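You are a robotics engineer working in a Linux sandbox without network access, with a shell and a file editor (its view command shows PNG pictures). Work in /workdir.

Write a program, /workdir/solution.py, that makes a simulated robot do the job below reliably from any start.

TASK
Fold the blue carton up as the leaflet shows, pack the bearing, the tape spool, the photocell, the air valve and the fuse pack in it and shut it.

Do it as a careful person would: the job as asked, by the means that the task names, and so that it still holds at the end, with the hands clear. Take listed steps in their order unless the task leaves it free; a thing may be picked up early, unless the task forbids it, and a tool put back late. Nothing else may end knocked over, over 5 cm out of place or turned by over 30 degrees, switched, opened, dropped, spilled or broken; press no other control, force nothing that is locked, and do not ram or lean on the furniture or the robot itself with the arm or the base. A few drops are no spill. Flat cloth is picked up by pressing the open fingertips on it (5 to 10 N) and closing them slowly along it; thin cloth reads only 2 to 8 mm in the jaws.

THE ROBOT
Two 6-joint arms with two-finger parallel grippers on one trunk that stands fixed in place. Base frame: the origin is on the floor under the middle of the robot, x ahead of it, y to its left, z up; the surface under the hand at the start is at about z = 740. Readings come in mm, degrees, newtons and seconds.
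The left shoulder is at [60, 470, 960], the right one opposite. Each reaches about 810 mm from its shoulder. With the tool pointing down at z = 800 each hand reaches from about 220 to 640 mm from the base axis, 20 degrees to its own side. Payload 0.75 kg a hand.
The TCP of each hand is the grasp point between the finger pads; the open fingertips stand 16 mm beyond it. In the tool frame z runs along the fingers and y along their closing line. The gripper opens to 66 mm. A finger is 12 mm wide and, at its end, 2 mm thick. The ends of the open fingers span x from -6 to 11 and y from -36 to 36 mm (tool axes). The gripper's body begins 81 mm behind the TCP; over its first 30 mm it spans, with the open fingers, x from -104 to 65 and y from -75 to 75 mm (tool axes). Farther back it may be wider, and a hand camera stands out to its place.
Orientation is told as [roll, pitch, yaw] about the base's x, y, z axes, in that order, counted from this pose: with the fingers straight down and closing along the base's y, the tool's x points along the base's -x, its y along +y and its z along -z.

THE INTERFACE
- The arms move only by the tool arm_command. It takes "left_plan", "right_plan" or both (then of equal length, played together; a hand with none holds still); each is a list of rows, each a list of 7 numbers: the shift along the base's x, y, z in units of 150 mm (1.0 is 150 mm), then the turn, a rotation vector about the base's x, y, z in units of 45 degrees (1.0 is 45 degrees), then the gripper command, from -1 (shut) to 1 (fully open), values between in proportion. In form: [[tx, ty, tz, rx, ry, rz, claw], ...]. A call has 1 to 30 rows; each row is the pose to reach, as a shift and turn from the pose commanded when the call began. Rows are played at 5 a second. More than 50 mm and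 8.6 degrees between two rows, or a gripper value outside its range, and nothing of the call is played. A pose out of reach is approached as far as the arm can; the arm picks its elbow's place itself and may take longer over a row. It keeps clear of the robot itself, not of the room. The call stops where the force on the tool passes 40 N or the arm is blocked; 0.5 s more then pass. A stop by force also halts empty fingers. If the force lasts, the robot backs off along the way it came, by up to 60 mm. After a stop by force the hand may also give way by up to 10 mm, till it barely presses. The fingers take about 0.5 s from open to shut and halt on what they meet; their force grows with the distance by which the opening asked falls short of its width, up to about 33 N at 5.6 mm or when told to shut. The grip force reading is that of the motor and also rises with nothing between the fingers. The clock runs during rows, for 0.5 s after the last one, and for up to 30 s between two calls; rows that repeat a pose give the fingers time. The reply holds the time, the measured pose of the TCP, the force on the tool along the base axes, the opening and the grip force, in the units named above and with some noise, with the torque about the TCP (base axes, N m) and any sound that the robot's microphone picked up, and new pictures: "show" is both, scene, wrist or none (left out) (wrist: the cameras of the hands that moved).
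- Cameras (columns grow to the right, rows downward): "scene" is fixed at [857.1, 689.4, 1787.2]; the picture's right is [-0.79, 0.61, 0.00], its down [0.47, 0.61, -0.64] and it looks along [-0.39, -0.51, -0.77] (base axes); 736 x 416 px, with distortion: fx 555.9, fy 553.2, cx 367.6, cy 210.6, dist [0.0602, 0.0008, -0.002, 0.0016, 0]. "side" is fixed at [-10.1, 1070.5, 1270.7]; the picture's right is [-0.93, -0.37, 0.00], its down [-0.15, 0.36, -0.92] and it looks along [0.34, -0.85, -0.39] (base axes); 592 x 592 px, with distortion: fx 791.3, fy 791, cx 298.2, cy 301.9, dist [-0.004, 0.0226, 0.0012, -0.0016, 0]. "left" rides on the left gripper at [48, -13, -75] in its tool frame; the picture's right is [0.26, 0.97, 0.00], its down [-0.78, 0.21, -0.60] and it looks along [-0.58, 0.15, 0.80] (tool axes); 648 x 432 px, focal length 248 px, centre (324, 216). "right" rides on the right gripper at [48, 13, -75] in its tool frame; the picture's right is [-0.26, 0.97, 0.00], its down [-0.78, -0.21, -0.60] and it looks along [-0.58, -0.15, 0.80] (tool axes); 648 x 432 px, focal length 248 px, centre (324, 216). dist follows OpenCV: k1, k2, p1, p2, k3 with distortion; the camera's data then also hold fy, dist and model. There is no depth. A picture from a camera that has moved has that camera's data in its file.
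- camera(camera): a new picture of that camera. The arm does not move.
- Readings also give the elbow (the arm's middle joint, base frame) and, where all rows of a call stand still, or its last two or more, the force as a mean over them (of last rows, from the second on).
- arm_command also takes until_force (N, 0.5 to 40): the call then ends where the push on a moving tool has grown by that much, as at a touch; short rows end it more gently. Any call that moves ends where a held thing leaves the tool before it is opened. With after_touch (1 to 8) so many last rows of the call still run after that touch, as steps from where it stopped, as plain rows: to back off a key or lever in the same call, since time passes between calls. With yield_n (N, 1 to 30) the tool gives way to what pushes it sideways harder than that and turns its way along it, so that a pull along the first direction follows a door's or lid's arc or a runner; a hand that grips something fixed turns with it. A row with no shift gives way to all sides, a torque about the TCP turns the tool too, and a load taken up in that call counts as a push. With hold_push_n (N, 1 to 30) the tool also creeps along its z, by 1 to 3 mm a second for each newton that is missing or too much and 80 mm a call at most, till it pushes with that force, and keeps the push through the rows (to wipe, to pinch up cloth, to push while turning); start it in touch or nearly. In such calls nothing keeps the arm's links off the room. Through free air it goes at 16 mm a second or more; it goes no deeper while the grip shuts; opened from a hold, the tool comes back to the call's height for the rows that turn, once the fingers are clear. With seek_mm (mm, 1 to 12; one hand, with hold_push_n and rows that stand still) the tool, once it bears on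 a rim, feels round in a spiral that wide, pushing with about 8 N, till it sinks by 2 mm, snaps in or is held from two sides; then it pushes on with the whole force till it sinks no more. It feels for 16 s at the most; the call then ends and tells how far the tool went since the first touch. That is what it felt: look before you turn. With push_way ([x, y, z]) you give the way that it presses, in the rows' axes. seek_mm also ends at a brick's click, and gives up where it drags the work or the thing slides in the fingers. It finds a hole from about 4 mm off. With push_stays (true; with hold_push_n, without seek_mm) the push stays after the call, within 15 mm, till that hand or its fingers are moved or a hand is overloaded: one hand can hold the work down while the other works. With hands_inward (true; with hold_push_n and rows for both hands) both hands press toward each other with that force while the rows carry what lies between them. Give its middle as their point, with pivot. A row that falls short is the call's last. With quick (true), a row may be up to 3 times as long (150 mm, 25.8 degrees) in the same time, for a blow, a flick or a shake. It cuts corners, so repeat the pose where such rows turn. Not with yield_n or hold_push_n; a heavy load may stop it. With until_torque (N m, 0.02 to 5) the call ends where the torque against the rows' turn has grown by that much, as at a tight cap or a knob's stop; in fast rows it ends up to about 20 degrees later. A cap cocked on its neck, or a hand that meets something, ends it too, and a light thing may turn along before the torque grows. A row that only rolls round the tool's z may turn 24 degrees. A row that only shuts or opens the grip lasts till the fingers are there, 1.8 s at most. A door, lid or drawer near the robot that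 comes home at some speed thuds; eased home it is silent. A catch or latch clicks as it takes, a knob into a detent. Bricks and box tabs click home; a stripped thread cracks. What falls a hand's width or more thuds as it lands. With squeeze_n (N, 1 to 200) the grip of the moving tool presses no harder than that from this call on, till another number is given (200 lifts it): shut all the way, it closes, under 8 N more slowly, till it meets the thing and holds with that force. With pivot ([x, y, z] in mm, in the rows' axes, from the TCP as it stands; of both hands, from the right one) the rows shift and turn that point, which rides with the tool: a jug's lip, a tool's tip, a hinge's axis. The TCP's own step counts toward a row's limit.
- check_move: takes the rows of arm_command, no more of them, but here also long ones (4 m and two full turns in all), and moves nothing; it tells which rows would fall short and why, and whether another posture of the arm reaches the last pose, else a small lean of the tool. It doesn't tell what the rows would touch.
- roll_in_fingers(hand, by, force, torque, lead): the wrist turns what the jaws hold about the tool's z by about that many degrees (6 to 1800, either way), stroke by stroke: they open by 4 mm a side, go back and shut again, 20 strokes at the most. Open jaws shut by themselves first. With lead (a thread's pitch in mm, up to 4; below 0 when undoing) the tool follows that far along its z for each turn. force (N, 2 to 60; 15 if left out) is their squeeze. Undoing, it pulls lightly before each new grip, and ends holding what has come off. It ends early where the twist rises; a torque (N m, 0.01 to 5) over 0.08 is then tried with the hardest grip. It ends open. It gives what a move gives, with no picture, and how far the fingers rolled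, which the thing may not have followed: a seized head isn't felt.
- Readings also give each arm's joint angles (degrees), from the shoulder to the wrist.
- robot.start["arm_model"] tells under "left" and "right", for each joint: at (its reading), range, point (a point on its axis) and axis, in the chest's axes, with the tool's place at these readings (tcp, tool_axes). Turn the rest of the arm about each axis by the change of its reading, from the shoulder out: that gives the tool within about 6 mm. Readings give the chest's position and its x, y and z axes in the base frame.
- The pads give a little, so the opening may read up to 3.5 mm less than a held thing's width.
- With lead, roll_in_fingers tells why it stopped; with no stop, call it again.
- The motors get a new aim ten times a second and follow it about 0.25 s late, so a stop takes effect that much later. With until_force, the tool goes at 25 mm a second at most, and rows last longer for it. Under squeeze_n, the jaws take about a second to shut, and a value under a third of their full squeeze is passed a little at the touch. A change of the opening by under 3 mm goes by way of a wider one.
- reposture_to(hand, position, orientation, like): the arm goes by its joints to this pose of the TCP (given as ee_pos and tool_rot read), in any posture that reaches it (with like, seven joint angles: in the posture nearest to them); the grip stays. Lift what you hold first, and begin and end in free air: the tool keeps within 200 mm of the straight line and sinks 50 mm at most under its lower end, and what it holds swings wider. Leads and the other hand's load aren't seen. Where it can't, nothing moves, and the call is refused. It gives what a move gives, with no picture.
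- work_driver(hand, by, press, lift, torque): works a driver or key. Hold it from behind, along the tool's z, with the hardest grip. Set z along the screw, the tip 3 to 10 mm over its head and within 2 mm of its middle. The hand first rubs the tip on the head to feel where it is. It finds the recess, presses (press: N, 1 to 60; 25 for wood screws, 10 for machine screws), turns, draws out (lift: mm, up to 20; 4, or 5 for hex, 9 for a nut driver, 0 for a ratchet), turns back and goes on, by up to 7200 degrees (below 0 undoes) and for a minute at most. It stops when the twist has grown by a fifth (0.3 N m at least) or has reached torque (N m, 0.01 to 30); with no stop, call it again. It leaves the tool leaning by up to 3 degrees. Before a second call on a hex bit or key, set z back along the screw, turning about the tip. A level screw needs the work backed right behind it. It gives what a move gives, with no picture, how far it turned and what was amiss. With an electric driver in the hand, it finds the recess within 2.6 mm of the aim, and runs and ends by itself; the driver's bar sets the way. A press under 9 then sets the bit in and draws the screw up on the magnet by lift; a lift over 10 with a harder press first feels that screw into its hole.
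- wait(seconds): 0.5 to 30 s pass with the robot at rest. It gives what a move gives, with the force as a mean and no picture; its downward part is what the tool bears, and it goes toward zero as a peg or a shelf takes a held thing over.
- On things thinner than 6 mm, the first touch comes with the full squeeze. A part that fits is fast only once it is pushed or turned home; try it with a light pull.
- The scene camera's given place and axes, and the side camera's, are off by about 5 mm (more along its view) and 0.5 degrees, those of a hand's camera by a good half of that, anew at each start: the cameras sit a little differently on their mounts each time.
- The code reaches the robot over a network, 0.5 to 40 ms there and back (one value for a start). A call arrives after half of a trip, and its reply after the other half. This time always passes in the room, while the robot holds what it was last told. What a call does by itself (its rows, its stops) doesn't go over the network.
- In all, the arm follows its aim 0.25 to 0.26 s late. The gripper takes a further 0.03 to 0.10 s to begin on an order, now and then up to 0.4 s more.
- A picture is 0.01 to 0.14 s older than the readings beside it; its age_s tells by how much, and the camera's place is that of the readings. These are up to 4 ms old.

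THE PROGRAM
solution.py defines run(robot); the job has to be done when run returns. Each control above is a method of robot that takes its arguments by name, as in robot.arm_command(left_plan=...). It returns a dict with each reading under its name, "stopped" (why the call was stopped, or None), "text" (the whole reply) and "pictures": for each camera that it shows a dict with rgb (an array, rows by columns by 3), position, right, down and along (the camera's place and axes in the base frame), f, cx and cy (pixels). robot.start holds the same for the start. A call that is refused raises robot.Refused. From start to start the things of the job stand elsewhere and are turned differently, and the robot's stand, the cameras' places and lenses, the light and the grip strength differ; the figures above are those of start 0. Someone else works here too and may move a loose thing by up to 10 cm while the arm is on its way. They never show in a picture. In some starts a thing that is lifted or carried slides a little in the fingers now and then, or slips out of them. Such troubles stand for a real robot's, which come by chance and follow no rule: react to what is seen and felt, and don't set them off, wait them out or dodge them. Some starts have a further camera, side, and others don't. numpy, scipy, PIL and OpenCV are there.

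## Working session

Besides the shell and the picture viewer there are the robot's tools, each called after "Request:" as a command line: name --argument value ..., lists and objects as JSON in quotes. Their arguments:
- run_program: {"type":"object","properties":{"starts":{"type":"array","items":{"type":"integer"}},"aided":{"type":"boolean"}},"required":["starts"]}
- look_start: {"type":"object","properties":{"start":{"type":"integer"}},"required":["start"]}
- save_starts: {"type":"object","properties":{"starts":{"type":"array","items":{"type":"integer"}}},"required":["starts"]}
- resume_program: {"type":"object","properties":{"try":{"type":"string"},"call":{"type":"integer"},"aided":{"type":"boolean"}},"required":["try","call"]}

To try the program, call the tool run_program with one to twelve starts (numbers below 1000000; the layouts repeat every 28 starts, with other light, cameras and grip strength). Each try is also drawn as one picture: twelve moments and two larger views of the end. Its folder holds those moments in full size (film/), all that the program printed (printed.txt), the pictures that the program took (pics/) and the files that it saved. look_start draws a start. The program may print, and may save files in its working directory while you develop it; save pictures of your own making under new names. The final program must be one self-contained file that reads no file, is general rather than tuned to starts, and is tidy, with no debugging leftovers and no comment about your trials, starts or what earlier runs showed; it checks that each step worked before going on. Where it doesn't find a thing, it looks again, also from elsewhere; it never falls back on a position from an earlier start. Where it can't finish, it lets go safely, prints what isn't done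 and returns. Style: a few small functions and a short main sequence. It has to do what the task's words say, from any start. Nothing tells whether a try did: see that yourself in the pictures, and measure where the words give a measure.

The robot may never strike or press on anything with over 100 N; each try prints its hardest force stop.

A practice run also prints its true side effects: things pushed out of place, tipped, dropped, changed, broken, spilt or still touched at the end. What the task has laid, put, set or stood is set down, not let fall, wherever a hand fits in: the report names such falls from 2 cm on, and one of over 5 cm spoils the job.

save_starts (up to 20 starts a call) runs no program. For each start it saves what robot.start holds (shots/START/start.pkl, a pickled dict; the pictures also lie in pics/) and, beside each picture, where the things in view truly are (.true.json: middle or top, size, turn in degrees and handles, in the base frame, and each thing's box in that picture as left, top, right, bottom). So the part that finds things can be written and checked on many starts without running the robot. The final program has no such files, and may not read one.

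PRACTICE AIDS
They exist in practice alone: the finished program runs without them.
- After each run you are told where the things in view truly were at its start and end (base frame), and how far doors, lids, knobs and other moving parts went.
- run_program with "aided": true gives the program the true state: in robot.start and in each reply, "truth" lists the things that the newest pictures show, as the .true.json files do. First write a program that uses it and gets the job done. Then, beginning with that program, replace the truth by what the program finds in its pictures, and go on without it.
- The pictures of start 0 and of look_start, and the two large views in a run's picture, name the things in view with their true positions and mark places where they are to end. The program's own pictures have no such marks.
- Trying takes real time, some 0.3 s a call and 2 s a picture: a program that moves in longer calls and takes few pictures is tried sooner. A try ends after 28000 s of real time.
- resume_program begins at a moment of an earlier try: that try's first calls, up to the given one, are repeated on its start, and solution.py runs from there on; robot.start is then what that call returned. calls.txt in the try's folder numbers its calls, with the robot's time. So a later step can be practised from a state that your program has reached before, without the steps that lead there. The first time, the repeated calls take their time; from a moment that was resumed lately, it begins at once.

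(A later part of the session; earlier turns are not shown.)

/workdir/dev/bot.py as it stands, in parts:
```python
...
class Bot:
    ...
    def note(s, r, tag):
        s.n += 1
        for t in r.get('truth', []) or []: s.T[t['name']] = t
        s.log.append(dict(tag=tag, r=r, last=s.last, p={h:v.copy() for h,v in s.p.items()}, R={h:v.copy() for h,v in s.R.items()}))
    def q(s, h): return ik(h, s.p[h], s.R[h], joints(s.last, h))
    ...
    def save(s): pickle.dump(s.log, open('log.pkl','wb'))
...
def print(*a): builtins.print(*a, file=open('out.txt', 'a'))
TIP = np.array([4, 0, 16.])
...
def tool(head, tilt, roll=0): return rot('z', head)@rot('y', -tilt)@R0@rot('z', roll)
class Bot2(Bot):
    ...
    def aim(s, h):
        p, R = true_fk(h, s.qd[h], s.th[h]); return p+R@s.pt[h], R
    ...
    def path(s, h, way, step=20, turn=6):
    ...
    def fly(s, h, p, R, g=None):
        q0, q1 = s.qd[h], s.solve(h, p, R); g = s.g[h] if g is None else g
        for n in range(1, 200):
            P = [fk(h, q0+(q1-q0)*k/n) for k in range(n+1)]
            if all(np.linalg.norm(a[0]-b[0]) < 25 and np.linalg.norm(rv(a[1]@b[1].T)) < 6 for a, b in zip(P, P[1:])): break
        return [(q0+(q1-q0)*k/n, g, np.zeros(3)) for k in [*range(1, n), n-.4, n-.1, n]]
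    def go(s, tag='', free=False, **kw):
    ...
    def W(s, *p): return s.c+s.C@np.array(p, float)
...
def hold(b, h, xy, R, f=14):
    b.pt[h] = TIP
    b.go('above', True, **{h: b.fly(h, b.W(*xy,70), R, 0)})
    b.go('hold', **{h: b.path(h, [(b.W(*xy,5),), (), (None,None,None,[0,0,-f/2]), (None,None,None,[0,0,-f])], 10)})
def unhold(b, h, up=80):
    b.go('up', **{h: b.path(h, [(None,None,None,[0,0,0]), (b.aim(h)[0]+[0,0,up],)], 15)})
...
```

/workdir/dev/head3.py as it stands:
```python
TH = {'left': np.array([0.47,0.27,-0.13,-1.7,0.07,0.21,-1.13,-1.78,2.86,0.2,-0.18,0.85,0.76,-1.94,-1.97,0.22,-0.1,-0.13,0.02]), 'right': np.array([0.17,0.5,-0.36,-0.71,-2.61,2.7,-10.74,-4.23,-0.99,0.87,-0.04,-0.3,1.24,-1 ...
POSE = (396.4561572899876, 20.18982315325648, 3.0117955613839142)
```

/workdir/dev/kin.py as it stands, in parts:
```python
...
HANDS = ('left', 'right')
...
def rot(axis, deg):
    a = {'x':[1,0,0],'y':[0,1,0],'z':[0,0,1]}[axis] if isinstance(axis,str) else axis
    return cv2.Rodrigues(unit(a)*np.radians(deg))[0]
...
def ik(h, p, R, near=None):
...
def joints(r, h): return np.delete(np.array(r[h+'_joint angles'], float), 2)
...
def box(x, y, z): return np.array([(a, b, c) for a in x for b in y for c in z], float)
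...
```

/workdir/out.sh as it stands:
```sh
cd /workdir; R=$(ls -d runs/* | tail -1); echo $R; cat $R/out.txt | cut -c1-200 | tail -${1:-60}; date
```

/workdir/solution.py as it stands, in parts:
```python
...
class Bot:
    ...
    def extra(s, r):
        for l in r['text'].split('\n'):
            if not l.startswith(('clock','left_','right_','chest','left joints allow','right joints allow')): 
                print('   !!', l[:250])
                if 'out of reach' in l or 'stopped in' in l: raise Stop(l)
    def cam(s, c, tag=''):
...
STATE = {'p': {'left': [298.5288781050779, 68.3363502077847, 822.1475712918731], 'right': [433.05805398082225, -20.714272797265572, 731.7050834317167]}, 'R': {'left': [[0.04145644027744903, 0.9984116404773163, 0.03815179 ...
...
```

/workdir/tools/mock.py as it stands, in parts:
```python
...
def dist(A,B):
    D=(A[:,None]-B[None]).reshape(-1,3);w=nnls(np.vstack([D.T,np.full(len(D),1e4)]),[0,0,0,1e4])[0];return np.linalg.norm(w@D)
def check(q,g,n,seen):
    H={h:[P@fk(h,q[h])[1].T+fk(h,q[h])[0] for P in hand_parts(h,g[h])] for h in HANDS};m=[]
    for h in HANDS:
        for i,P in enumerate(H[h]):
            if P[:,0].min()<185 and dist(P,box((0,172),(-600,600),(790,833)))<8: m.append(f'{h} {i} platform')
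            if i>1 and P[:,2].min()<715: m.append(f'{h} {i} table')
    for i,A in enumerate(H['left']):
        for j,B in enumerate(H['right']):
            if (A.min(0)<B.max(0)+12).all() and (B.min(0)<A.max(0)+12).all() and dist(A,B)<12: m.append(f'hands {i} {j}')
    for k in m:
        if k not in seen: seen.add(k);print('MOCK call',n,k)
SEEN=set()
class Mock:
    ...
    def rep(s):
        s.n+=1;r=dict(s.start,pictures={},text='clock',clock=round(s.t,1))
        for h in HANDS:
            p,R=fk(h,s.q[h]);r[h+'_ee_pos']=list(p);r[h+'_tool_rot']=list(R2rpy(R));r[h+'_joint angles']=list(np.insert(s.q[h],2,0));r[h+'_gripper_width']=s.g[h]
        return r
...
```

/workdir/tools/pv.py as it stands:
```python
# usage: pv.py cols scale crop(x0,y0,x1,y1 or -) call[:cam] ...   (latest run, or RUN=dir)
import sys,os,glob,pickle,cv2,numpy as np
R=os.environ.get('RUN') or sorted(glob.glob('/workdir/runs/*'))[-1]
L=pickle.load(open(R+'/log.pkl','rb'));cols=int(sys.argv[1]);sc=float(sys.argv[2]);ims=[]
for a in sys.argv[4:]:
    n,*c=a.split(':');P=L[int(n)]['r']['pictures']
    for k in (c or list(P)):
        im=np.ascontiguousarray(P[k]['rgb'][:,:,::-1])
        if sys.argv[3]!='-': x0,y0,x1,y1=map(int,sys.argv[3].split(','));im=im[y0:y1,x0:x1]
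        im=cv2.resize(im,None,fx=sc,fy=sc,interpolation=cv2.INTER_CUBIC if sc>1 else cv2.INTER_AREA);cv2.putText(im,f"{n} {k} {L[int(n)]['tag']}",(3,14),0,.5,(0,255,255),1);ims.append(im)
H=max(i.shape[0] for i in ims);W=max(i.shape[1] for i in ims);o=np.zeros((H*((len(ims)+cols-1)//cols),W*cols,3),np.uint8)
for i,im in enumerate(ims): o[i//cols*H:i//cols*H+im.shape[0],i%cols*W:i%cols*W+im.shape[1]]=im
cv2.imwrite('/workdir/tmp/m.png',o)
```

```bash
cd /workdir; python3 tools/pv.py 2 1 - 10 12 13 14 15:side
```

```text
(no output)
```

View /workdir/tmp/m.png

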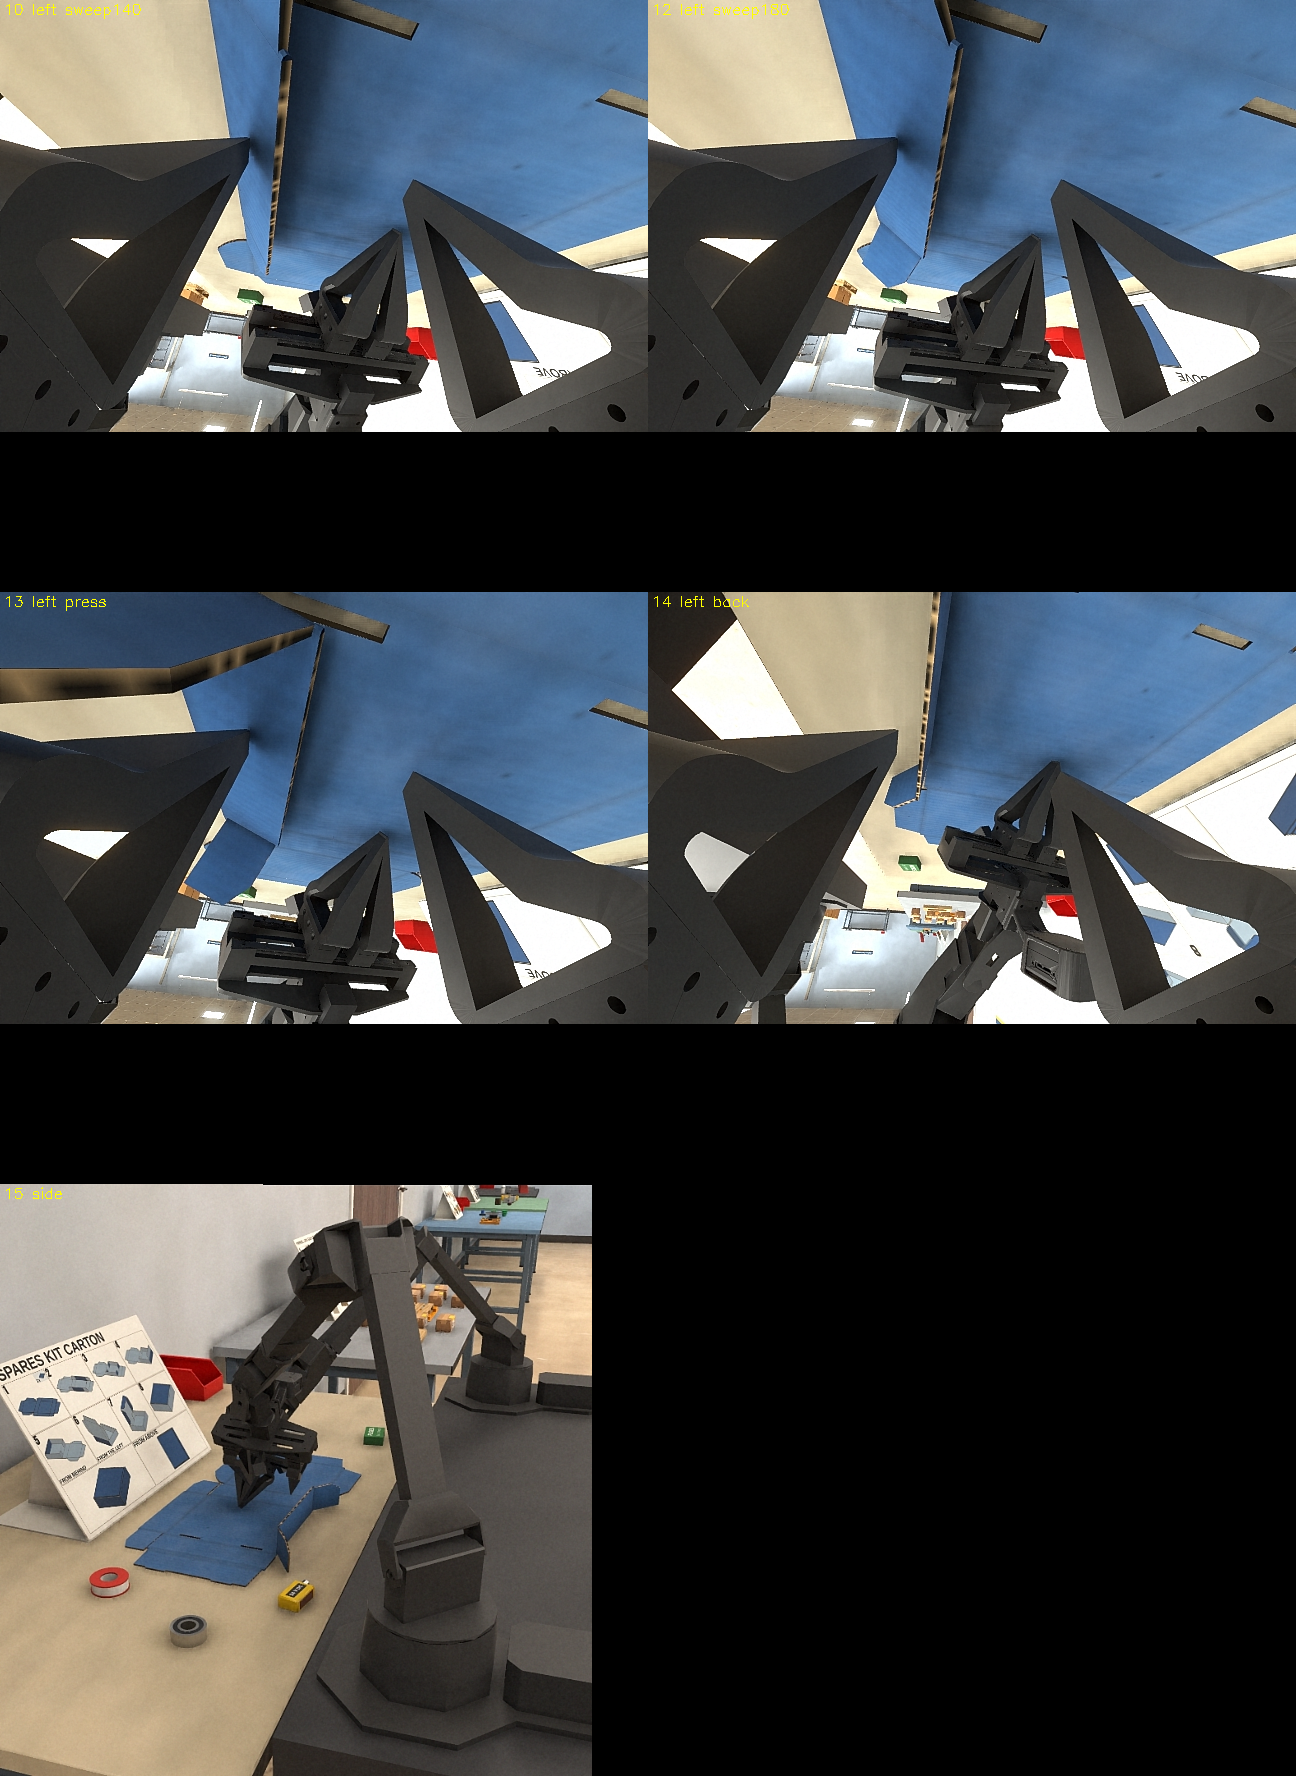

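```bash
cd /workdir; head -3 runs/028_start3/calls.txt; tail -2 runs/028_start3/calls.txt
python3 - <<'E'
s=open('dev/bot.py').read()
s=s.replace("R={h:v.copy() for h,v in s.R.items()}))","R={h:v.copy() for h,v in s.R.items()}, n=s.n, state=pickle.dumps({k:v for k,v in s.__dict__.items() if k not in ('r','last','log','T')})))")
s+='''
def restore(b, robot):
    import base64, zlib
    b.__dict__.update(pickle.loads(zlib.decompress(base64.b64decode(STATE))))
    if type(robot).__name__ == 'Mock':
        for h in HANDS: robot.q[h] = ik(h, b.p[h], b.R[h], b.qd[h]); robot.g[h] = b.g[h]
        robot.n = b.n-1; b.last = robot.rep()
def lift(b, h, hinge, out, width, tops, sgn=1, pitch=0, lean=10, fr=10, ft=5, a0=0):
    u = b.C@rot('z', out)[:,0]; z = np.array([0,0,1.]); ax = np.cross(u, z); H = b.W(*hinge, 2.5)
    R1 = tool(b.yaw+out+90*sgn, pitch); s = np.sign(R1[:,1]@u); R = rot(ax, -lean)@R1
    b.pt[h] = TIP+[5.5*np.sign(pitch), s*33, 0]
    d = lambda a: u*np.cos(np.radians(a))+z*np.sin(np.radians(a))
    at = lambda a: H+width*d(a)+1.2*d(a-90)
    p = at(0)
    b.go('above', True, **{h: b.fly(h, p+u*4+z*30, R, 66)})
    b.go('down', **{h: b.path(h, [(p+u*4,), (), (None,None,None,-z*5), ()], 8)}, show='wrist')
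    b.go('in', **{h: b.path(h, [(p,None,None,-z*5-u*fr*k) for k in (.3,.6,.8,1)]+[(p,None,None,-z*3-u*fr),(p,None,None,-z*1-u*fr),()], 8)}, show='wrist')
    for top in tops:
        b.go(f'lift{top}', **{h: b.path(h, [(at(a),None,None,-fr*d(a)+ft*min(1,a/13)*d(a+90)) for a in np.linspace(a0, top, int(abs(top-a0)/3)+2)], 8)}, show='wrist'); a0 = top
    b.go('off', **{h: b.path(h, [(at(a0*.7),None,None,-fr*d(a0)*.5), (at(a0*.5),None,None,[0,0,0]), (at(a0*.5)+u*8,), (at(a0*.5)+u*8+z*30,)], 8)}, show='wrist')
'''
open('dev/bot.py','w').write(s)
E
cat > tools/st.py <<'E'
import pickle,sys,zlib,base64,glob,numpy as np
L=pickle.load(open(glob.glob(f'/workdir/runs/{sys.argv[1]}*/log.pkl')[0],'rb'));e=[e for e in L[1:] if e['n']==int(sys.argv[2])][0]
print('STATE =',base64.b64encode(zlib.compress(e['state'])))
E
python3 - <<'E'
import pickle,zlib,base64,numpy as np,sys
sys.path.insert(0,'dev');from kin import *
e=pickle.load(open('runs/028_start3/log.pkl','rb'))[14]
st=dict(p=e['p'],R=e['R'],g={'left':66,'right':0},qd={h:joints(e['last'],h) for h in HANDS},F={'left':np.zeros(3),'right':np.array([0,0,-20.])},c=np.array([428,39,740.]),yaw=177,C=rot('z',177),n=53)
open('dev/state.py','w').write('STATE = %r\n'%base64.b64encode(zlib.compress(pickle.dumps(st))))
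E
cat > mk.sh <<'E'
cd /workdir; [ -n "$2" ] && python3 tools/st.py $2 $3 > dev/state.py; cat dev/kin.py dev/bot.py dev/head3.py dev/state.py dev/$1.py dev/tail.py > solution.py; python3 tools/mock.py 3
E
cat > dev/tail.py <<'E'
def run(robot):
    b = Bot2(robot, TH); b.c = np.array([*POSE[:2], 740]); b.yaw = np.degrees(POSE[2]); b.C = rot('z', b.yaw)
    if RESUME: restore(b, robot)
    try: main(b, b.W, *HANDS)
    except Stop: pass
    finally: b.save()
E
cat > dev/e13.py <<'E'
RESUME = 1
def main(b, W, L, R):
    b.go('up', left=b.path(L, [(b.aim(L)[0]+[0,80,50],)]))
    unhold(b, R, 40); hold(b, R, (-10,-15), tool(70,40), 20)
    lift(b, L, (-96.5,-15), 180, 48.2, (8,16,24,35,50), sgn=-1, pitch=40, lean=8)
    b.go('up', left=b.path(L, [(b.aim(L)[0]+[0,80,50],)]))
    b.pt[L] = TIP
    at = lambda a, z=35: W(*(np.array([98,-78.3,z])+rot('z',-a)@[6,-42,0]))
    b.go('above', True, left=b.fly(L, at(-55,80), tool(-90,5), 0))
    b.go('down', left=b.path(L, [(at(-55),)]))
    a0 = -55
    for top in (30, 90, 130, 165):
        b.go(f'ear{top}', left=b.path(L, [(at(a),) for a in np.linspace(a0, top, 8)]), show='wrist'); a0 = top
    b.go('back', left=b.path(L, [(at(a),) for a in np.linspace(a0, 70, 8)]+[(at(70,90),)]), show='wrist')
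E
sh mk.sh e13
```

```text
1 1.4 s reposture_to
2 2.7 s reposture_to
3 6.8 s arm_command
53 109.8 s arm_command
54 109.8 s cameraTraceback (most recent call last):
  File "/workdir/tools/mock.py", line 47, in <module>
    os.chdir('/workdir/tmp');open('out.txt','w');m=Mock(int(sys.argv[1]));runpy.run_path('/workdir/solution.py')['run'](m);print('ok',m.n,'calls',m.t,'s')
                                                                          ~~~~~~~~~~~~~~~~~~~~~~~~~~~~~~~~~~~~~~~~~~~~~^^^
  File "/workdir/solution.py", line 307, in run
    try: main(b, b.W, *HANDS)
         ~~~~^^^^^^^^^^^^^^^^
  File "/workdir/solution.py", line 294, in main
    lift(b, L, (-96.5,-15), 180, 48.2, (8,16,24,35,50), sgn=-1, pitch=40, lean=8)
    ~~~~^^^^^^^^^^^^^^^^^^^^^^^^^^^^^^^^^^^^^^^^^^^^^^^^^^^^^^^^^^^^^^^^^^^^^^^^^
  File "/workdir/solution.py", line 282, in lift
    b.go('down', **{h: b.path(h, [(p+u*4,), (), (None,None,None,-z*5), ()], 8)}, show='wrist')
                       ~~~~~~^^^^^^^^^^^^^^^^^^^^^^^^^^^^^^^^^^^^^^^^^^^^^^^^^
  File "/workdir/solution.py", line 165, in path
    q = s.solve(h, p0+(p-p0)*k/n, vr(w*k/n)@R1, q); rows.append((q, g0+(g-g0)*k/n, F0+(F-F0)*k/n))
  File "/workdir/solution.py", line 156, in solve
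    if q is None or (q < LIM[:,0]).any() or (q > LIM[:,1]).any(): raise Exception(f'unreachable {h} {p} {q}')
                                                                  ^^^^^^^^^^^^^^^^^^^^^^^^^^^^^^^^^^^^^^^^^^^
Exception: unreachable left [577.3  46.2 748.8] [ 28.9  70.4  35.7  44.7  66.8 -76. ]
```

```bash
cd /workdir; sed -i 's/(-10,-15), tool(70,40)/(10,-25), tool(65,40)/; s/(-96.5,-15)/(-96.5,-35)/; s/pitch=40, lean=8/pitch=33, lean=6/' dev/e13.py; sh mk.sh e13 2>&1 | tail -5
```

```text
MOCK call 72 hands 0 6
MOCK call 72 hands 2 6
MOCK call 72 hands 4 6
ok 74 calls 40.70000000000001 s
```

```bash
cd /workdir; sed -i 's/    b.pt\[L\] = TIP$/    b.pt[L] = TIP; unhold(b, R, 40); hold(b, R, (-20,45), tool(70,40), 14)/' dev/e13.py; sh mk.sh e13 2>&1 | tail -5
```

```text
ok 77 calls 46.20000000000001 s
```

Request:
resume_program --try "028_start3" --call 53 --aided true

```text
start 3: the program ran to its end; ended at 157 s after 24 calls; force stops 0; side effects: kit box is still touched; picture: runs/029_start3/film.png
truly, at the start (base frame, mm): blue carton middle [396.0, 20.0, 741.0], turned 173.0 degrees; bearing middle [374.0, 360.0, 749.0], turned -137.0 degrees; blue carton inside top [396.0, 19.0, 743.0], turned 173.0 degrees; tape spool middle [529.0, 282.0, 749.0], turned 66.0 degrees; photocell middle [266.0, 235.0, 749.0], turned -103.0 degrees; air valve middle [468.0, -368.0, 750.0], turned -5.0 degrees; fuse pack middle [299.0, -407.0, 749.0], turned -82.0 degrees; blue carton right front ear middle [291.0, 142.0, 741.0], turned to -0.0 degrees (shut 90.0, open 0.0); blue carton front wall middle [410.0, 125.0, 741.0], turned to -0.0 degrees (shut 90.0, open 0.0); blue carton wall top middle [414.0, 152.0, 741.0], turned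 to -0.0 degrees (shut 90.0, open 0.0); blue carton inner wall middle [417.0, 179.0, 741.0], turned to 0.0 degrees (shut 90.0, open 0.0); blue carton right side middle [277.0, 36.0, 741.0], turned to 0.0 degrees (shut 90.0, open 0.0); blue carton right lid wing middle [260.0, -173.0, 741.0], turned to 0.0 degrees (shut 90.0, open 0.0); blue carton lid middle [370.0, -184.0, 741.0], turned to 0.0 degrees (shut 90.0, open 0.0); blue carton back wall middle [383.0, -85.0, 741.0], turned to -0.0 degrees (shut 90.0, open 0.0); blue carton right back ear middle [263.0, -68.0, 741.0], turned to 0.0 degrees (shut 90.0, open 0.0)
truly, at the end (base frame, mm): blue carton middle [446.0, 33.0, 741.0], turned 173.0 degrees; bearing middle [374.0, 360.0, 749.0], turned -137.0 degrees; blue carton inside top [445.0, 31.0, 743.0], turned 173.0 degrees; tape spool middle [529.0, 282.0, 749.0], turned 66.0 degrees; photocell middle [266.0, 235.0, 749.0], turned -103.0 degrees; air valve middle [468.0, -368.0, 750.0], turned -5.0 degrees; fuse pack middle [299.0, -407.0, 749.0], turned -82.0 degrees; blue carton back wall middle [433.0, -72.0, 741.0], turned to 0.1 degrees (shut 90.0, open 0.0); blue carton right front ear middle [363.0, 151.0, 766.0], turned to 4.6 degrees (shut 90.0, open 0.0); blue carton left back ear middle [551.0, -86.0, 750.0], turned to 1.3 degrees (shut 90.0, open 0.0); blue carton left side middle [564.0, 18.0, 749.0], turned to 18.2 degrees (shut 90.0, open 0.0); blue carton right side middle [348.0, 45.0, 766.0], turned to 86.3 degrees (shut 90.0, open 0.0); blue carton front wall middle [458.0, 138.0, 742.0], turned to 0.1 degrees (shut 90.0, open 0.0); blue carton wall top middle [462.0, 165.0, 742.0], turned to 0.8 degrees (shut 90.0, open 0.0); blue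 carton right back ear middle [320.0, -52.0, 764.0], turned to -37.6 degrees (shut 90.0, open 0.0); blue carton inner wall middle [465.0, 192.0, 743.0], turned to 1.1 degrees (shut 90.0, open 0.0)
truly, parts that move: blue carton right front ear turns from 90 (shut) to 0 (open) degrees: -0 at the start, -75.9 to 19.4 on the way, 4.6 at the end; blue carton front wall turns from 90 (shut) to 0 (open) degrees: -0 at the start, -10.3 to 0.6 on the way, 0.1 at the end; blue carton wall top turns from 90 (shut) to 0 (open) degrees: -0 at the start, -0 to 3.4 on the way, 0.8 at the end; blue carton inner wall turns from 90 (shut) to 0 (open) degrees: 0 at the start, 0 to 4.5 on the way, 1.1 at the end; blue carton right side turns from 90 (shut) to 0 (open) degrees: 0 at the start, 0 to 160.6 on the way, 86.3 at the end; blue carton right lid wing turns from 90 (shut) to 0 (open) degrees: 0 at the start, 0 to 0 on the way, 0 at the end; blue carton lid turns from 90 (shut) to 0 (open) degrees: 0 at the start, -0.3 to 0 on the way, -0.1 at the end; blue carton back wall turns from 90 (shut) to 0 (open) degrees: -0 at the start, -0 to 2.6 on the way, 0.1 at the end
```

```bash
cd /workdir; sh out.sh
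```

```text
runs/029_start3
54 up l tip [  77.2 -121.4  143.9] err [-0.  -0.1 -0.5] F [-5.9  4.4 -2.3] dq [-0.1] w 65.8 0.1  
55 up r tip [-18.1  45.6  43.3] err [ 0.6  0.6 -2.9] F [-6.7 -6.3 -5.4] dq [-0.] w 0.0 25.4  
56 above r tip [  9.1 -24.5  67.4] err [-0.9  0.5 -2.6] F [6.6 9.  2.1] dq [-0.2] w 0.0 26.2  
57 hold r tip [ 10.1 -27.5   7.2] err [ 0.1 -2.5  2.2] F [ 2.4  4.8 24. ] dq [-0.] w 0.0 26.1  
58 above l tip [-148.3  -34.7   30.2] err [ 0.4  0.3 -1.1] F [13.8 -5.8  2.2] dq [0.2] w 65.8 0.0  
59 down l tip [-150.9  -35.3    1.2] err [-2.2 -0.3 -0.1] F [13.  -7.3  8.6] dq [-0.] w 65.5 0.1  [428, 40, 741, 177, 0] rs=86.0 rfe=-37.7
60 in l tip [-145.1  -36.1    1.6] err [-0.4 -1.1  0.3] F [-8.7 -1.8 -1.3] dq [-3.1] w 66.0 0.9  
61 lift8 l tip [-145.1  -36.2    5.4] err [-0.7 -1.2 -2.6] F [-22.8   6.3  -6.7] dq [-3.2] w 66.0 0.2  ls=5.0
62 lift16 l tip [-142.7  -37.3   11.3] err [ 0.4 -2.3 -3.4] F [-25.    6.   -6.6] dq [-3.5] w 66.0 0.8  [427, 41, 741, 177, 0] ls=12.2
63 lift24 l tip [-140.8  -38.8   14. ] err [ 0.2 -3.8 -7. ] F [-23.1   4.8  -6.7] dq [-3.7] w 66.0 0.4  [426, 42, 741, 177, 0] ls=15.5
64 lift35 l tip [-137.4  -39.3   22.8] err [-0.7 -4.3 -6.3] F [-22.8   5.9  -4.7] dq [-3.6] w 66.0 0.7  ls=26.5
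65 lift50 l tip [-129.7  -39.1   34.2] err [-1.3 -4.1 -4.5] F [-17.3   2.8  -0.4] dq [-3.4] w 66.0 0.7  [425, 42, 741, 177, 0] ls=43.3
66 off l tip [-149.5  -36.3   48. ] err [-0.8 -1.3 -3.8] F [-1.2  0.2 -4.7] dq [0.1] w 65.8 0.0  ls=18.2
67 up l tip [-145.  -115.1  100. ] err [-0.5 -0.2 -1.7] F [-13.4   5.   -2.3] dq [0.1] w 65.8 0.1  
68 up r tip [ 13.5 -25.6  42.5] err [ 3.5 -0.6 -2.5] F [-5.9 -8.8 -4.7] dq [0.1] w 0.0 25.6  
69 above r tip [-18.4  45.2  67.9] err [ 1.6  0.2 -2.1] F [-6.  -8.2 -4.8] dq [0.2] w 0.0 25.5  
70 hold r tip [-22.1  44.7   6.6] err [-2.1 -0.3  1.6] F [ 4.1  5.1 18.5] dq [0.] w 0.0 25.8  
71 above l tip [134.4 -97.2  79.2] err [-1.5  0.3 -0.8] F [-5.6  5.7 -3. ] dq [-0.4] w 0.0 25.8  
72 down l tip [138.4 -96.7  35. ] err [2.6 0.8 0. ] F [-1.   0.5  3.6] dq [-0.] w 0.0 26.0  
73 ear30 l tip [  86.1 -116.7   34.1] err [ 3.9  0.9 -0.9] F [ 8.6 -6.5  4.7] dq [0.5] w 0.0 24.8  [426, 43, 743, 177, 1] rfe=17.9 bw=0.9 fw=-3.2 wt=1.2 iw=1.3 rs=104.2 rbe=-37.7
74 ear90 l tip [ 61.5 -92.5  32.5] err [ 5.5 -8.2 -2.5] F [ 13.9 -14.4   7.2] dq [-0.5] w 0.0 25.4  [443, 34, 745, 174, 2] rfe=19.4 bw=2.6 fw=-10.3 rs=120.6 wt=3.4 lbe=1.3 iw=4.5
75 ear130 l tip [ 63.2 -56.1  34.8] err [ 1.2 -0.2 -0.2] F [ 6.6 -6.2  2.5] dq [-0.1] w 0.0 25.7  [445, 32, 741, 174, 0] rfe=-0.9 bw=0.1 rs=115.1 fw=0.6 wt=0.8 iw=1.1
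76 ear165 l tip [ 82.  -39.9  34.2] err [ 0.6 -0.6 -0.8] F [-6.1  7.2 -2.9] dq [-0.2] w 0.0 25.8  rs=94.2
77 back l tip [ 58.8 -98.9  91.1] err [-1.7 -0.6  1.1] F [-0.3  1.3 -4.1] dq [0.2] w 0.0 25.8  [446, 33, 741, 173, 0] rfe=4.6 rs=86.3
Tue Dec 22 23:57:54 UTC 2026
```

```bash
mkdir -p /workdir/src; cd /workdir/src
cat > a_arm.py <<'E'
import cv2
import numpy as np
from scipy.optimize import least_squares
from scipy.spatial.transform import Rotation

X, Y, Z = np.eye(3)
TABLE = 740.0
OPEN = 66.0
DOWN = np.diag([-1.0, 1.0, -1.0])
TIP = np.array([4.0, 0.0, 16.0])
LINKS = np.array([[0, 0, 0], [59.55, 0, 300], [0, 0, 200], [0, 0, 100], [0, 0, 104.7], [0, 0, 95]])
LIMITS = np.array([[-175, -104, 2, -175, -105, -175], [175, 70, 178, 175, 126, 175]])
STIFFNESS = np.radians([75, 275, 290, 76, 160, 10.4])


class Failed(Exception):
    """A step did not do what it should."""


def unit(v):
    return v / np.linalg.norm(v, axis=-1, keepdims=True)


def turn(degrees):
    """Rotation matrix of a rotation vector."""
    return cv2.Rodrigues(np.radians(degrees))[0]


def turn_of(R):
    return np.degrees(Rotation.from_matrix(R).as_rotvec())


def arc(a, b, degrees):
    """The direction so many degrees from a toward b."""
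    return a * np.cos(np.radians(degrees)) + b * np.sin(np.radians(degrees))


def wrap(degrees):
    return (degrees + 180) % 360 - 180


class Arm:
    """One arm. Moves are queued in true coordinates, with sag, friction and a wanted push fed forward."""

    def __init__(self, name, reply):
        self.name, self.side = name, 1 if name == "left" else -1
        self.shoulder = np.array([60.0, 470.0 * self.side, 960.0])
        self.error = np.zeros(19)
        self.read(reply)
        self.sent = self.reading
        self.q, self.way, self.push = self.joints, np.zeros(6), np.zeros(3)
        self.gap, self.point, self.finger = OPEN, TIP, 0
        self.rows, self.lags = [], []

    def read(self, reply):
        self.joints = np.delete(np.array(reply[self.name + "_joint angles"], float), 2)
        R = Rotation.from_euler("xyz", reply[self.name + "_tool_rot"], degrees=True).as_matrix() @ DOWN
        self.reading = np.array(reply[self.name + "_ee_pos"], float), R
        self.width = reply[self.name + "_gripper_width"]

    def chain(self, q):
        """Joint points, joint axes, TCP and tool axes of the nominal arm."""
        p, R, points, axes = self.shoulder, np.eye(3), [], []
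        roll = -self.side * Z
        for angle, axis, link in zip(q, (roll, Y, Y, roll, Y, roll), LINKS):
            points.append(p)
            axes.append(R @ axis)
            R = R @ turn(axis * angle)
            p = p + R @ link
        return np.array(points), np.array(axes), p, R

    def inverse(self, p, R):
        wrist = p - LINKS[4:, 2].sum() * R[:, 2] - self.shoulder
        a, b, d = np.linalg.norm(LINKS[1]), LINKS[2:4, 2].sum(), np.linalg.norm(wrist)
        if d > a + b - 1:
            raise Failed("out of reach")
        kink = np.arctan2(LINKS[1, 0], LINKS[1, 2])
        q1 = np.arctan2(wrist[1], wrist[0])
        q2 = np.arccos(wrist[2] / d) - np.arccos((a * a + d * d - b * b) / (2 * a * d)) - kink
        q3 = np.pi - np.arccos((a * a + b * b - d * d) / (2 * a * b)) + kink
        M = Rotation.from_euler("ZY", [q1, q2 + q3]).as_matrix().T @ R
        q4, q5, q6 = np.arctan2(M[1, 2], M[0, 2]), np.arccos(min(M[2, 2], 1)), np.arctan2(M[2, 1], -M[2, 0])
        both = np.degrees([[q1, q2, q3, q4, q5, q6], [q1, q2, q3, q4 + np.pi, -q5, q6 + np.pi]])
        return wrap(both * [-self.side, 1, 1, -self.side, 1, -self.side])

    def true_tool(self, q, error):
        """Tool pose with joint offsets, a shifted and tilted mount and longer links."""
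        points, _, p, R = self.chain(q + error[:6])
        p = p + unit(points[2] - points[1]) * error[11] + unit(points[4] - points[2]) * error[12]
        tilt = turn([*error[9:11], 0])
        return self.shoulder + error[6:9] + tilt @ (p - self.shoulder), tilt @ R

    def offset(self, gap):
        return self.point + Y * self.finger * gap / 2

    def aim(self):
        """Where the working point is wanted, and the tool's axes."""
        p, R = self.true_tool(self.q, self.error)
        return p + R @ self.offset(self.gap), R

    def tip(self):
        """Where the working point is."""
        p, R = self.true_tool(self.joints, self.error)
        return p + self.reading[0] - self.chain(self.joints)[2] + R @ self.offset(self.width)

    def solve(self, p, R, gap, near=None):
        """Joint readings that truly put the working point at p."""
        p = p - R @ self.offset(gap)
        p1, R1 = p, R
        for _ in range(3):
            both = self.inverse(p1, R1) - self.error[:6]
            q = both[0 if near is None else np.abs(both - near).sum(1).argmin()]
            p2, R2 = self.true_tool(q, self.error)
            p1, R1 = p1 + p - p2, R @ R2.T @ R1
        if (q < LIMITS[0]).any() or (q > LIMITS[1]).any():
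            raise Failed("beyond a joint's range")
        return q

    def loads(self):
        """Per joint, the terms that its lag is made of: offset, weight, friction and friction under weight."""
        points, axes, _, R = self.chain(self.q)
        masses = (points[1] + points[2]) / 2, (points[2] + points[4]) / 2, points[4] + R @ [-12, 0, 100]
        weight = np.zeros(6)
        for mass, n in zip(masses, (2, 3, 6)):
            weight[:n] += (np.cross(mass - points[:n], -0.00785 * Z) * axes[:n]).sum(1)
        return np.stack([np.ones(6), weight, -self.way, -self.way * abs(weight)], 1)

    def lag(self):
        """How far each joint will rest from its command, by a prior and by the free moves so far."""
        prior = np.array([[0, 0, .11, 0], [.1, .11, .15, .08], [.1, .11, .15, .1],
                          [0, .55, .23, 0], [0, .55, .2, 0], [0, 0, .2, 0]])
        A = np.tile(np.diag((0.12 / np.array([.15, .05, .12, .03])) ** 2), (6, 1, 1))
        b = np.einsum("jab,jb->ja", A, prior)
        for loads, lag in self.lags:
            loads = loads * (abs(loads[:, 2:3]) > 0.95)
            A, b = A + loads[:, :, None] * loads[:, None], b + loads * lag[:, None]
        return (self.loads() * np.linalg.solve(A, b[..., None])[..., 0]).sum(1)

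    def queue(self, q, gap, push):
        self.way = np.clip(self.way + (q - self.q) / 0.1, -1, 1)
        self.q, self.gap, self.push = q, gap, push
        points, axes, p, R = self.chain(q)
        torque = np.cross(axes, p + R @ self.offset(gap) - points) @ push / 1000
        p, R = self.chain(q - self.lag() + torque / STIFFNESS)[2:]
        p0, R0 = self.rows[-1][:2] if self.rows else self.sent
        spin = turn_of(R @ R0.T)
        n = int(max(np.linalg.norm(p - p0) / 48, np.linalg.norm(spin) / 8.4)) + 1
        self.rows += [(p0 + (p - p0) * k / n, turn(spin * k / n) @ R0, gap) for k in range(1, n + 1)]

    def to(self, p=None, R=None, gap=None, push=None, step=20, rows=1):
        """Queue a straight move; what is left out stays."""
        (p0, R0), gap0, push0 = self.aim(), self.gap, self.push
        p, R, gap, push = (old if new is None else new for old, new in zip((p0, R0, gap0, push0), (p, R, gap, push)))
        spin = turn_of(R @ R0.T)
        n = max(rows, int(max(np.linalg.norm(p - p0) / step, np.linalg.norm(spin) / 7)) + 1)
        for k in np.arange(1, n + 1) / n:
            g = gap0 + (gap - gap0) * k
            self.queue(self.solve(p0 + (p - p0) * k, turn(spin * k) @ R0, g, self.q), g, push0 + (push - push0) * k)

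    def by(self, shift, **more):
        self.to(self.aim()[0] + shift, **more)

    def fly(self, p, R, gap):
        """Queue a move by the joints through free air, easing in at its end."""
        q0, q1 = self.q, self.solve(p, R, gap)
        poses = [self.chain(q)[2:] for q in np.linspace(q0, q1, 9)]
        n = int(8 * max(max(np.linalg.norm(a[0] - b[0]) / 36, np.linalg.norm(turn_of(a[1] @ b[1].T)) / 8)
                        for a, b in zip(poses, poses[1:]))) + 1
        for k in [*range(1, n), n - 0.4, n - 0.1, n]:
            self.queue(q0 + (q1 - q0) * k / n, gap, 0 * Z)


class Rig:
    """The robot with its two arms."""

    def __init__(self, robot):
        self.robot = robot
        self.arms = [Arm(name, robot.start) for name in ("left", "right")]

    def play(self, free=False, **options):
        """Play what the arms have queued, together. Moves that end in free air teach the joints' lag."""
        moving = [arm for arm in self.arms if arm.rows]
        while n := min(30, max(len(arm.rows) for arm in self.arms)):
            plans = {}
            for arm in (arm for arm in moving if arm.rows):
                rows, arm.rows = (arm.rows + arm.rows[-1:] * n)[:n], arm.rows[n:]
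                p0, R0 = arm.sent
                plans[arm.name + "_plan"] = [np.r_[(p - p0) / 150, turn_of(R @ R0.T) / 45, gap / 33 - 1].tolist()
                                             for p, R, gap in rows]
                arm.sent = rows[-1][:2]
            reply = self.robot.arm_command(**plans, **options)
            for arm in self.arms:
                arm.read(reply)
            if reply["stopped"] or "out of reach" in reply["text"]:
                raise Failed("the arm was stopped")
        for arm in moving if free else ():
            lags = arm.joints - arm.inverse(*arm.sent)
            arm.lags.append((arm.loads(), lags[np.abs(lags).sum(1).argmin()]))
        return reply

    def repose(self, arm, p):
        """Bring an arm to a pose with the fingers down, at which its command is known exactly."""
        arm.q, arm.push, arm.sent = arm.inverse(p, DOWN)[0], 0 * Z, (p, DOWN)
        arm.read(self.robot.reposture_to(hand=arm.name, position=p.tolist(), orientation=[0, 0, 0],
                                         like=np.insert(arm.q, 2, 0).tolist()))
E
cat > ../dev/harness.py <<'E'
import pickle, builtins, sys, base64, zlib, traceback
np.set_printoptions(precision=1, suppress=True, linewidth=200)
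def print(*a): builtins.print(*a, file=open('out.txt', 'a'))
class Spy:
    def __init__(s, robot):
        s.r = robot; s.start = robot.start; s.Refused = robot.Refused; s.n = 0; s.log = [dict(tag='start', r=robot.start, last=robot.start, n=-1)]; s.said = {}; s.job = None; s.last = robot.start
        s.mock = type(robot).__name__ == 'Mock'; s.T = {t['name']: t for t in robot.start.get('truth', [])}; s.verbose = True
    def call(s, name, kw):
        r = getattr(s.r, name)(**kw); s.n += 1; f = sys._getframe(2)
        while f.f_code.co_name in ('play', 'go', 'peek', '<lambda>', '<listcomp>'): f = f.f_back
        tag = f.f_code.co_name; j = s.job
        if name != 'camera': s.last = r
        for t in r.get('truth', []) or []: s.T[t['name']] = t
        s.log.append(dict(tag=tag, r=r, last=s.last, n=s.n, kw=kw, state=pickle.dumps(s.state())))
        o = []
        for t in r.get('truth', []) if r['pictures'] else []:
            k = ''.join(w[0] for w in t['name'][12:].split())
            if 'now' in t and abs(t['now']-s.said.get(k, 0)) > 1.2: s.said[k] = t['now']; o.append(f"{k}={t['now']:.0f}")
            if t['name'] == 'blue carton' and s.said.get(k) != (v := [int(x) for x in t['centre']+[t['yaw'], t['tilt']]]): s.said[k] = v; o.append(str(v))
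        for a in j.arms if s.verbose else ():
            if a.name+'_plan' in kw:
                a.read(r); C = j.axes.T; I = lambda v: ','.join(f'{x:.0f}' for x in v)
                o.insert(0, f"{a.name[0]} {I(C@(a.tip()-j.origin))} e {I(C@(a.tip()-a.aim()[0])) if not a.rows else ''} F {I(C@r[a.name+'_ft_force'])} w{a.width:.0f}/{r[a.name+'_gripper_force']:.0f}")
        if o: print(s.n, tag, *o)
        for l in r['text'].split('\n') if name != 'camera' else ():
            if not l.startswith(('clock','left_','right_','chest','left joints allow','right joints allow')): print(s.n, '   !!', l[:250])
        return r
    def state(s):
        d = {k: v for k, v in s.job.__dict__.items() if k not in ('robot', 'arms', 'front', 'back')}
        return dict(job=d, arms=[a.__dict__ for a in s.job.arms], n=s.n, said=s.said, T=s.T)
    def restore(s):
        d = pickle.loads(zlib.decompress(base64.b64decode(STATE))); s.n, s.said, s.T = d['n'], d['said'], d['T']; s.job.__dict__.update(d['job'])
        for a, e in zip(s.job.arms, d['arms']):
            a.__dict__.update(e); a.rows = []
            if s.mock:
                Q = a.inverse(*a.sent); s.r.q[a.name] = Q[np.abs(Q-a.q).sum(1).argmin()]; s.r.g[a.name] = a.gap; s.r.n = s.n
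            else: a.read(s.start)
    def arm_command(s, **kw): return s.call('arm_command', kw)
    def reposture_to(s, **kw): return s.call('reposture_to', kw)
    def camera(s, **kw): return s.call('camera', kw)
    def wait(s, **kw): return s.call('wait', kw)
def run(robot):
    spy = Spy(robot); spy.job = job = DevJob(spy)
    if RESUME: spy.restore()
    try: main(job)
    except Exception:
        print(traceback.format_exc()[-900:])
        if spy.mock: raise
    finally:
        print('clock', spy.last['clock']); pickle.dump(spy.log, open('log.pkl', 'wb'))
E
cat > ../dev/aided.py <<'E'
TH = {'left': np.array([0.47,0.27,-0.13,-1.7,0.07,0.21,-1.13,-1.78,2.86,0.2,-0.18,0.85,0.76,-1.94,-1.97,0.22,-0.1,-0.13,0.02]), 'right': np.array([0.17,0.5,-0.36,-0.71,-2.61,2.7,-10.74,-4.23,-0.99,0.87,-0.04,-0.3,1.24,-1.31,2.64,1.44,-0.,-0.4,-0.04])}
class DevJob(Job):
    def __init__(s, robot):
        super().__init__(robot)
        for a in s.arms: a.error = TH[a.name]
        s.place(396.5, 20.2, 172.6)
    def look(s, *a):
        if s.robot.mock: return s.place(400, 50, 180)
        s.robot.camera(camera='left'); t = s.robot.T['blue carton']; s.place(*t['centre'][:2], t['yaw'])
    def peek(s, **k): return s.play(show='wrist', **k)
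E
cat > c_job.py <<'E'


class Job(Rig):
    """The work on the carton, in its frame: X toward the robot, Y toward the lid, Z up from the table."""

    def place(self, x, y, yaw):
        R = turn(Z * yaw)
        self.origin, self.yaw = np.array([x, y, TABLE]), yaw
        self.axes = R * [-np.sign(R[0, 0]), 1, 1]
        self.front, self.back = self.arms if R[1, 1] < 0 else self.arms[::-1]

    def at(self, p):
        return self.origin + self.axes @ p

    def tool(self, lean, facing):
        """Tool axes with the fingers leaning so many degrees toward X and Y, and the hand's back facing that way."""
        z = self.axes @ unit(np.tan(np.radians(lean)) - Z)
        y = unit(np.cross(self.axes @ facing, z))
        return np.stack([np.cross(y, z), y, z], 1)

    def use(self, arm, R, out=0 * Z):
        """Work with the lower corner of the fingertip on the side toward out, or of both."""
        arm.point = TIP + X * np.clip(-40 * R[2, 0], -5.5, 5.5)
        arm.finger = np.sign(R[:, 1] @ self.axes @ out)

    def move(self, arm, p=None, push=None, **more):
        arm.to(None if p is None else self.at(p), push=None if push is None else self.axes @ push, **more)

    def rise(self, arm, height=80):
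        arm.to(push=0 * Z)
        arm.by(Z * max(0, TABLE + height - arm.aim()[0][2]))

    def hover(self, arm, p, R, gap, out=0 * Z):
        self.use(arm, R, out)
        arm.fly(self.at(p), R, gap)
        self.play(free=True)

    def hold(self, arm, p, lean, facing, force=20):
        """Press the card down on the table with shut fingers."""
        self.hover(arm, p + 70 * Z, self.tool(lean, facing), 0)
        self.move(arm, p + 12 * Z)
        self.move(arm, p + 4 * Z, rows=2)
        self.move(arm, push=-force * Z, rows=2)
        self.play()

    def drag(self, x, y, yaw):
        spots = {self.front: -40 * Y, self.back: 200 * Y}
        for arm, p in spots.items():
            facing = unit(-0.8 * X - np.sign(p[1]) * Y)
            R = self.tool(10 * facing, facing)
            self.use(arm, R)
            arm.fly(self.at(p + 40 * Z), R, 20)
        self.play(free=True)
        for arm, p in spots.items():
            self.move(arm, p + 4.5 * Z, step=10)
            self.move(arm, push=-5 * Z, rows=2)
        self.play()
        spots = {arm: self.axes.T @ (arm.tip() - self.origin) for arm in spots}
        self.place(x, y, yaw)
        for _ in range(3):
            for arm, p in spots.items():
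                arm.by((self.at(p) - arm.tip()) * [1, 1, 0], step=10, rows=2)
            self.play()
        for arm in spots:
            arm.to(arm.tip(), rows=2)
            self.rise(arm)
        self.play()

    def pry(self, arm, hinge, out, width, R, top=50, bite=10, torque=250):
        """Lift a flat panel by the friction of one fingertip on its cut edge, far enough to leave it raised."""
        def edge(angle):
            return hinge + 2.5 * Z + width * arc(out, Z, angle) + 1.2 * arc(out, Z, angle - 90)
        self.hover(arm, edge(0) + 6 * out + 30 * Z, R, OPEN, out)
        self.move(arm, edge(0) + 6 * out, step=9)
        self.move(arm, push=-5 * Z, rows=2)
        self.move(arm, edge(0), -5 * Z - bite * out, rows=4)
        self.move(arm, push=-1 * Z - bite * out, rows=3)
        self.play()
        for angle in np.linspace(0, top, 14):
            lift = torque / width * min(1, angle / 13)
            self.move(arm, edge(angle), lift * arc(Z, -out, angle) - bite * arc(out, Z, angle))
        self.peek()
        self.move(arm, edge(0.7 * top), -bite / 2 * arc(out, Z, top))
        self.move(arm, edge(0.5 * top), 0 * Z)
        self.move(arm, edge(0.5 * top) + 10 * out, rows=2)

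    def sweep(self, arm, hinge, out, width, start, top, press=0, torque=250):
        """Fold a raised panel over with the inside of one finger, which rolls round its edge without sliding."""
        depth = min(10, width * np.sin(np.radians(start)) - 3)

        def tip(angle):
            return (hinge + 2.5 * Z + width * arc(out, Z, angle) + 1.5 * arc(out, Z, angle - 90)
                    - depth * arc(out, Z, max(angle, 80)))
        self.move(arm, tip(start) + 8 * out, rows=2)
        self.move(arm, tip(start), rows=2)
        for angle in np.linspace(start, top, int((top - start) / 7)):
            self.move(arm, tip(angle), torque / width * arc(Z, -out, angle), gap=np.interp(angle, [50, 100], [OPEN, 30]))
        self.peek()
        self.move(arm, push=(torque / width + press) * arc(Z, -out, top), rows=3)
        self.peek()
        for angle in np.linspace(top, top / 2, 6):
            self.move(arm, tip(angle), 0 * Z)
        self.move(arm, tip(top / 2) + 5 * out + 35 * Z)
        self.peek()

    def side_tool(self, arm, out):
        toward = Y if arm is self.front else -Y
        return self.tool(-8 * out + (10 if out[0] > 0 else 30) * toward, toward)

    def ear(self, arm, out, start, top=170):
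        end = -Y if arm is self.front else Y

        def tip(angle):
            return 97 * out + 78.3 * end + 46 * arc(end, -out, angle) + 3 * arc(out, end, angle) + 11 * Z
        self.hover(arm, tip(start - 22) + 60 * Z, self.side_tool(arm, out), OPEN, out)
        self.move(arm, tip(start - 22))
        for i, angle in enumerate(np.linspace(start - 22, top, 24)):
            self.move(arm, tip(angle), 1.5 * arc(-out, -end, angle), gap=np.interp(angle, [90, 130], [OPEN, 20]))
            if i % 6 == 5: self.peek()
        for angle in np.linspace(top, 75, 6):
            self.move(arm, tip(angle), 0 * Z)
        self.rise(arm)
        self.peek()
E
cd /workdir
cat > mk.sh <<'E'
cd /workdir; if [ -n "$2" ]; then python3 tools/st.py $2 $3 > dev/state.py; echo "RESUME = 1" >> dev/state.py; else echo "RESUME = 0" > dev/state.py; fi
cat src/a_arm.py src/c_job.py dev/aided.py dev/state.py dev/$1.py dev/harness.py > solution.py; python3 tools/mock.py 3 2>&1 | grep -v '\^^\|^Trace' | tail -14 | cut -c1-170
E
cat > dev/f1.py <<'E'
def main(j):
    for a in j.arms: j.repose(a, np.array([400., 300*a.side, 950]))
    j.drag(400, 50, 180); j.look()
    j.hold(j.back, 25*Y, -38*Y-14*X, -Y)
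    for out in (X, -X):
        j.pry(j.front, 96.5*out-25*Y, out, 48.2, j.side_tool(j.front, out))
        j.sweep(j.front, 96.5*out-25*Y, out, 47, 19, 160, 10)
        j.look()
    for out in (-X, X):
        j.ear(j.front, out, -35)
    j.rise(j.back); j.play()
    j.hold(j.front, -25*Y, 30*Y-14*X, Y, 14)
    for out in (-X, X):
        j.ear(j.back, out, -35)
    j.robot.camera(camera='side')
E
sh mk.sh f1
```

```text
    os.chdir('/workdir/tmp');open('out.txt','w');m=Mock(int(sys.argv[1]));runpy.run_path('/workdir/solution.py')['run'](m);print('ok',m.n,'calls',m.t,'s')
  File "/workdir/solution.py", line 399, in run
    try: main(job)
  File "/workdir/solution.py", line 353, in main
    j.ear(j.back, out, -35)
  File "/workdir/solution.py", line 323, in ear
    self.move(arm, tip(angle), 1.5 * arc(-out, -end, angle), gap=np.interp(angle, [90, 130], [OPEN, 20]))
  File "/workdir/solution.py", line 232, in move
    arm.to(None if p is None else self.at(p), push=None if push is None else self.axes @ push, **more)
  File "/workdir/solution.py", line 158, in to
    self.queue(self.solve(p0 + (p - p0) * k, turn(spin * k) @ R0, g, self.q), g, push0 + (push - push0) * k)
  File "/workdir/solution.py", line 116, in solve
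    raise Failed("beyond a joint's range")
<run_path>.Failed: beyond a joint's range
```

```bash
cd /workdir; sed -i 's/400, 50, 180/395, 25, 180/' dev/f1.py dev/aided.py; sed -i 's/(10 if out\[0\] > 0 else 30)/(10 if out[0] > 0 else 33)/' src/c_job.py; sh mk.sh f1
```

```text
MOCK call 9 hands 6 6
MOCK call 9 hands 7 6
MOCK call 9 hands 4 6
MOCK call 10 hands 1 6
MOCK call 47 hands 6 7
ok 50 calls 102.30000000000005 s
```

```bash
cd /workdir; sed -i 's/(10 if out\[0\] > 0 else 33)/(22 if out[0] > 0 else 33)/' src/c_job.py; sed -i 's/j.back, 25\*Y, -38\*Y-14\*X/j.back, 30*Y-5*X, -40*Y-5*X/; s/j.front, -25\*Y, 30\*Y-14\*X/j.front, -35*Y, 38*Y-5*X/' dev/f1.py; sh mk.sh f1
```

```text
MOCK call 9 hands 6 6
MOCK call 9 hands 7 6
ok 50 calls 101.90000000000006 s
```

```bash
cd /workdir; python3 - <<'E'
s=open('tools/mock.py').read()
s=s.replace("dist(P,box((0,172),(-600,600),(790,833)))<8: m.append(f'{h} {i} platform')","(d:=dist(P,box((0,172),(-600,600),(790,833))))<10: m.append((f'{h} platform',d,i))")
s=s.replace("m.append(f'{h} {i} table')","m.append((f'{h} table',0,i))")
s=s.replace("and dist(A,B)<12: m.append(f'hands {i} {j}')","and (d:=dist(A,B))<12: m.append(('hands',d,(i,j)))")
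s=s.replace("    for k in m:\n        if k not in seen: seen.add(k);print('MOCK call',n,k)","    for k,d,i in m: seen[n,k]=min(seen.get((n,k),(99,)),(round(float(d)),i))")
s=s.replace("SEEN=set()","SEEN={}").replace("print('ok',m.n,'calls',m.t,'s')","print('ok',m.n,'calls',round(m.t),'s');[print(*list(SEEN.items())[i:i+4]) for i in range(0,len(SEEN),4)]")
open('tools/mock.py','w').write(s)
E
sed -i 's/30\*Y-5\*X, -40/35*Y-10*X, -40/' dev/f1.py; sh mk.sh f1
```

```text
ok 50 calls 102 s
((9, 'hands'), (0, (6, 6))) ((10, 'hands'), (0, (6, 6))) ((14, 'hands'), (11, (6, 6))) ((15, 'hands'), (11, (6, 6)))
```

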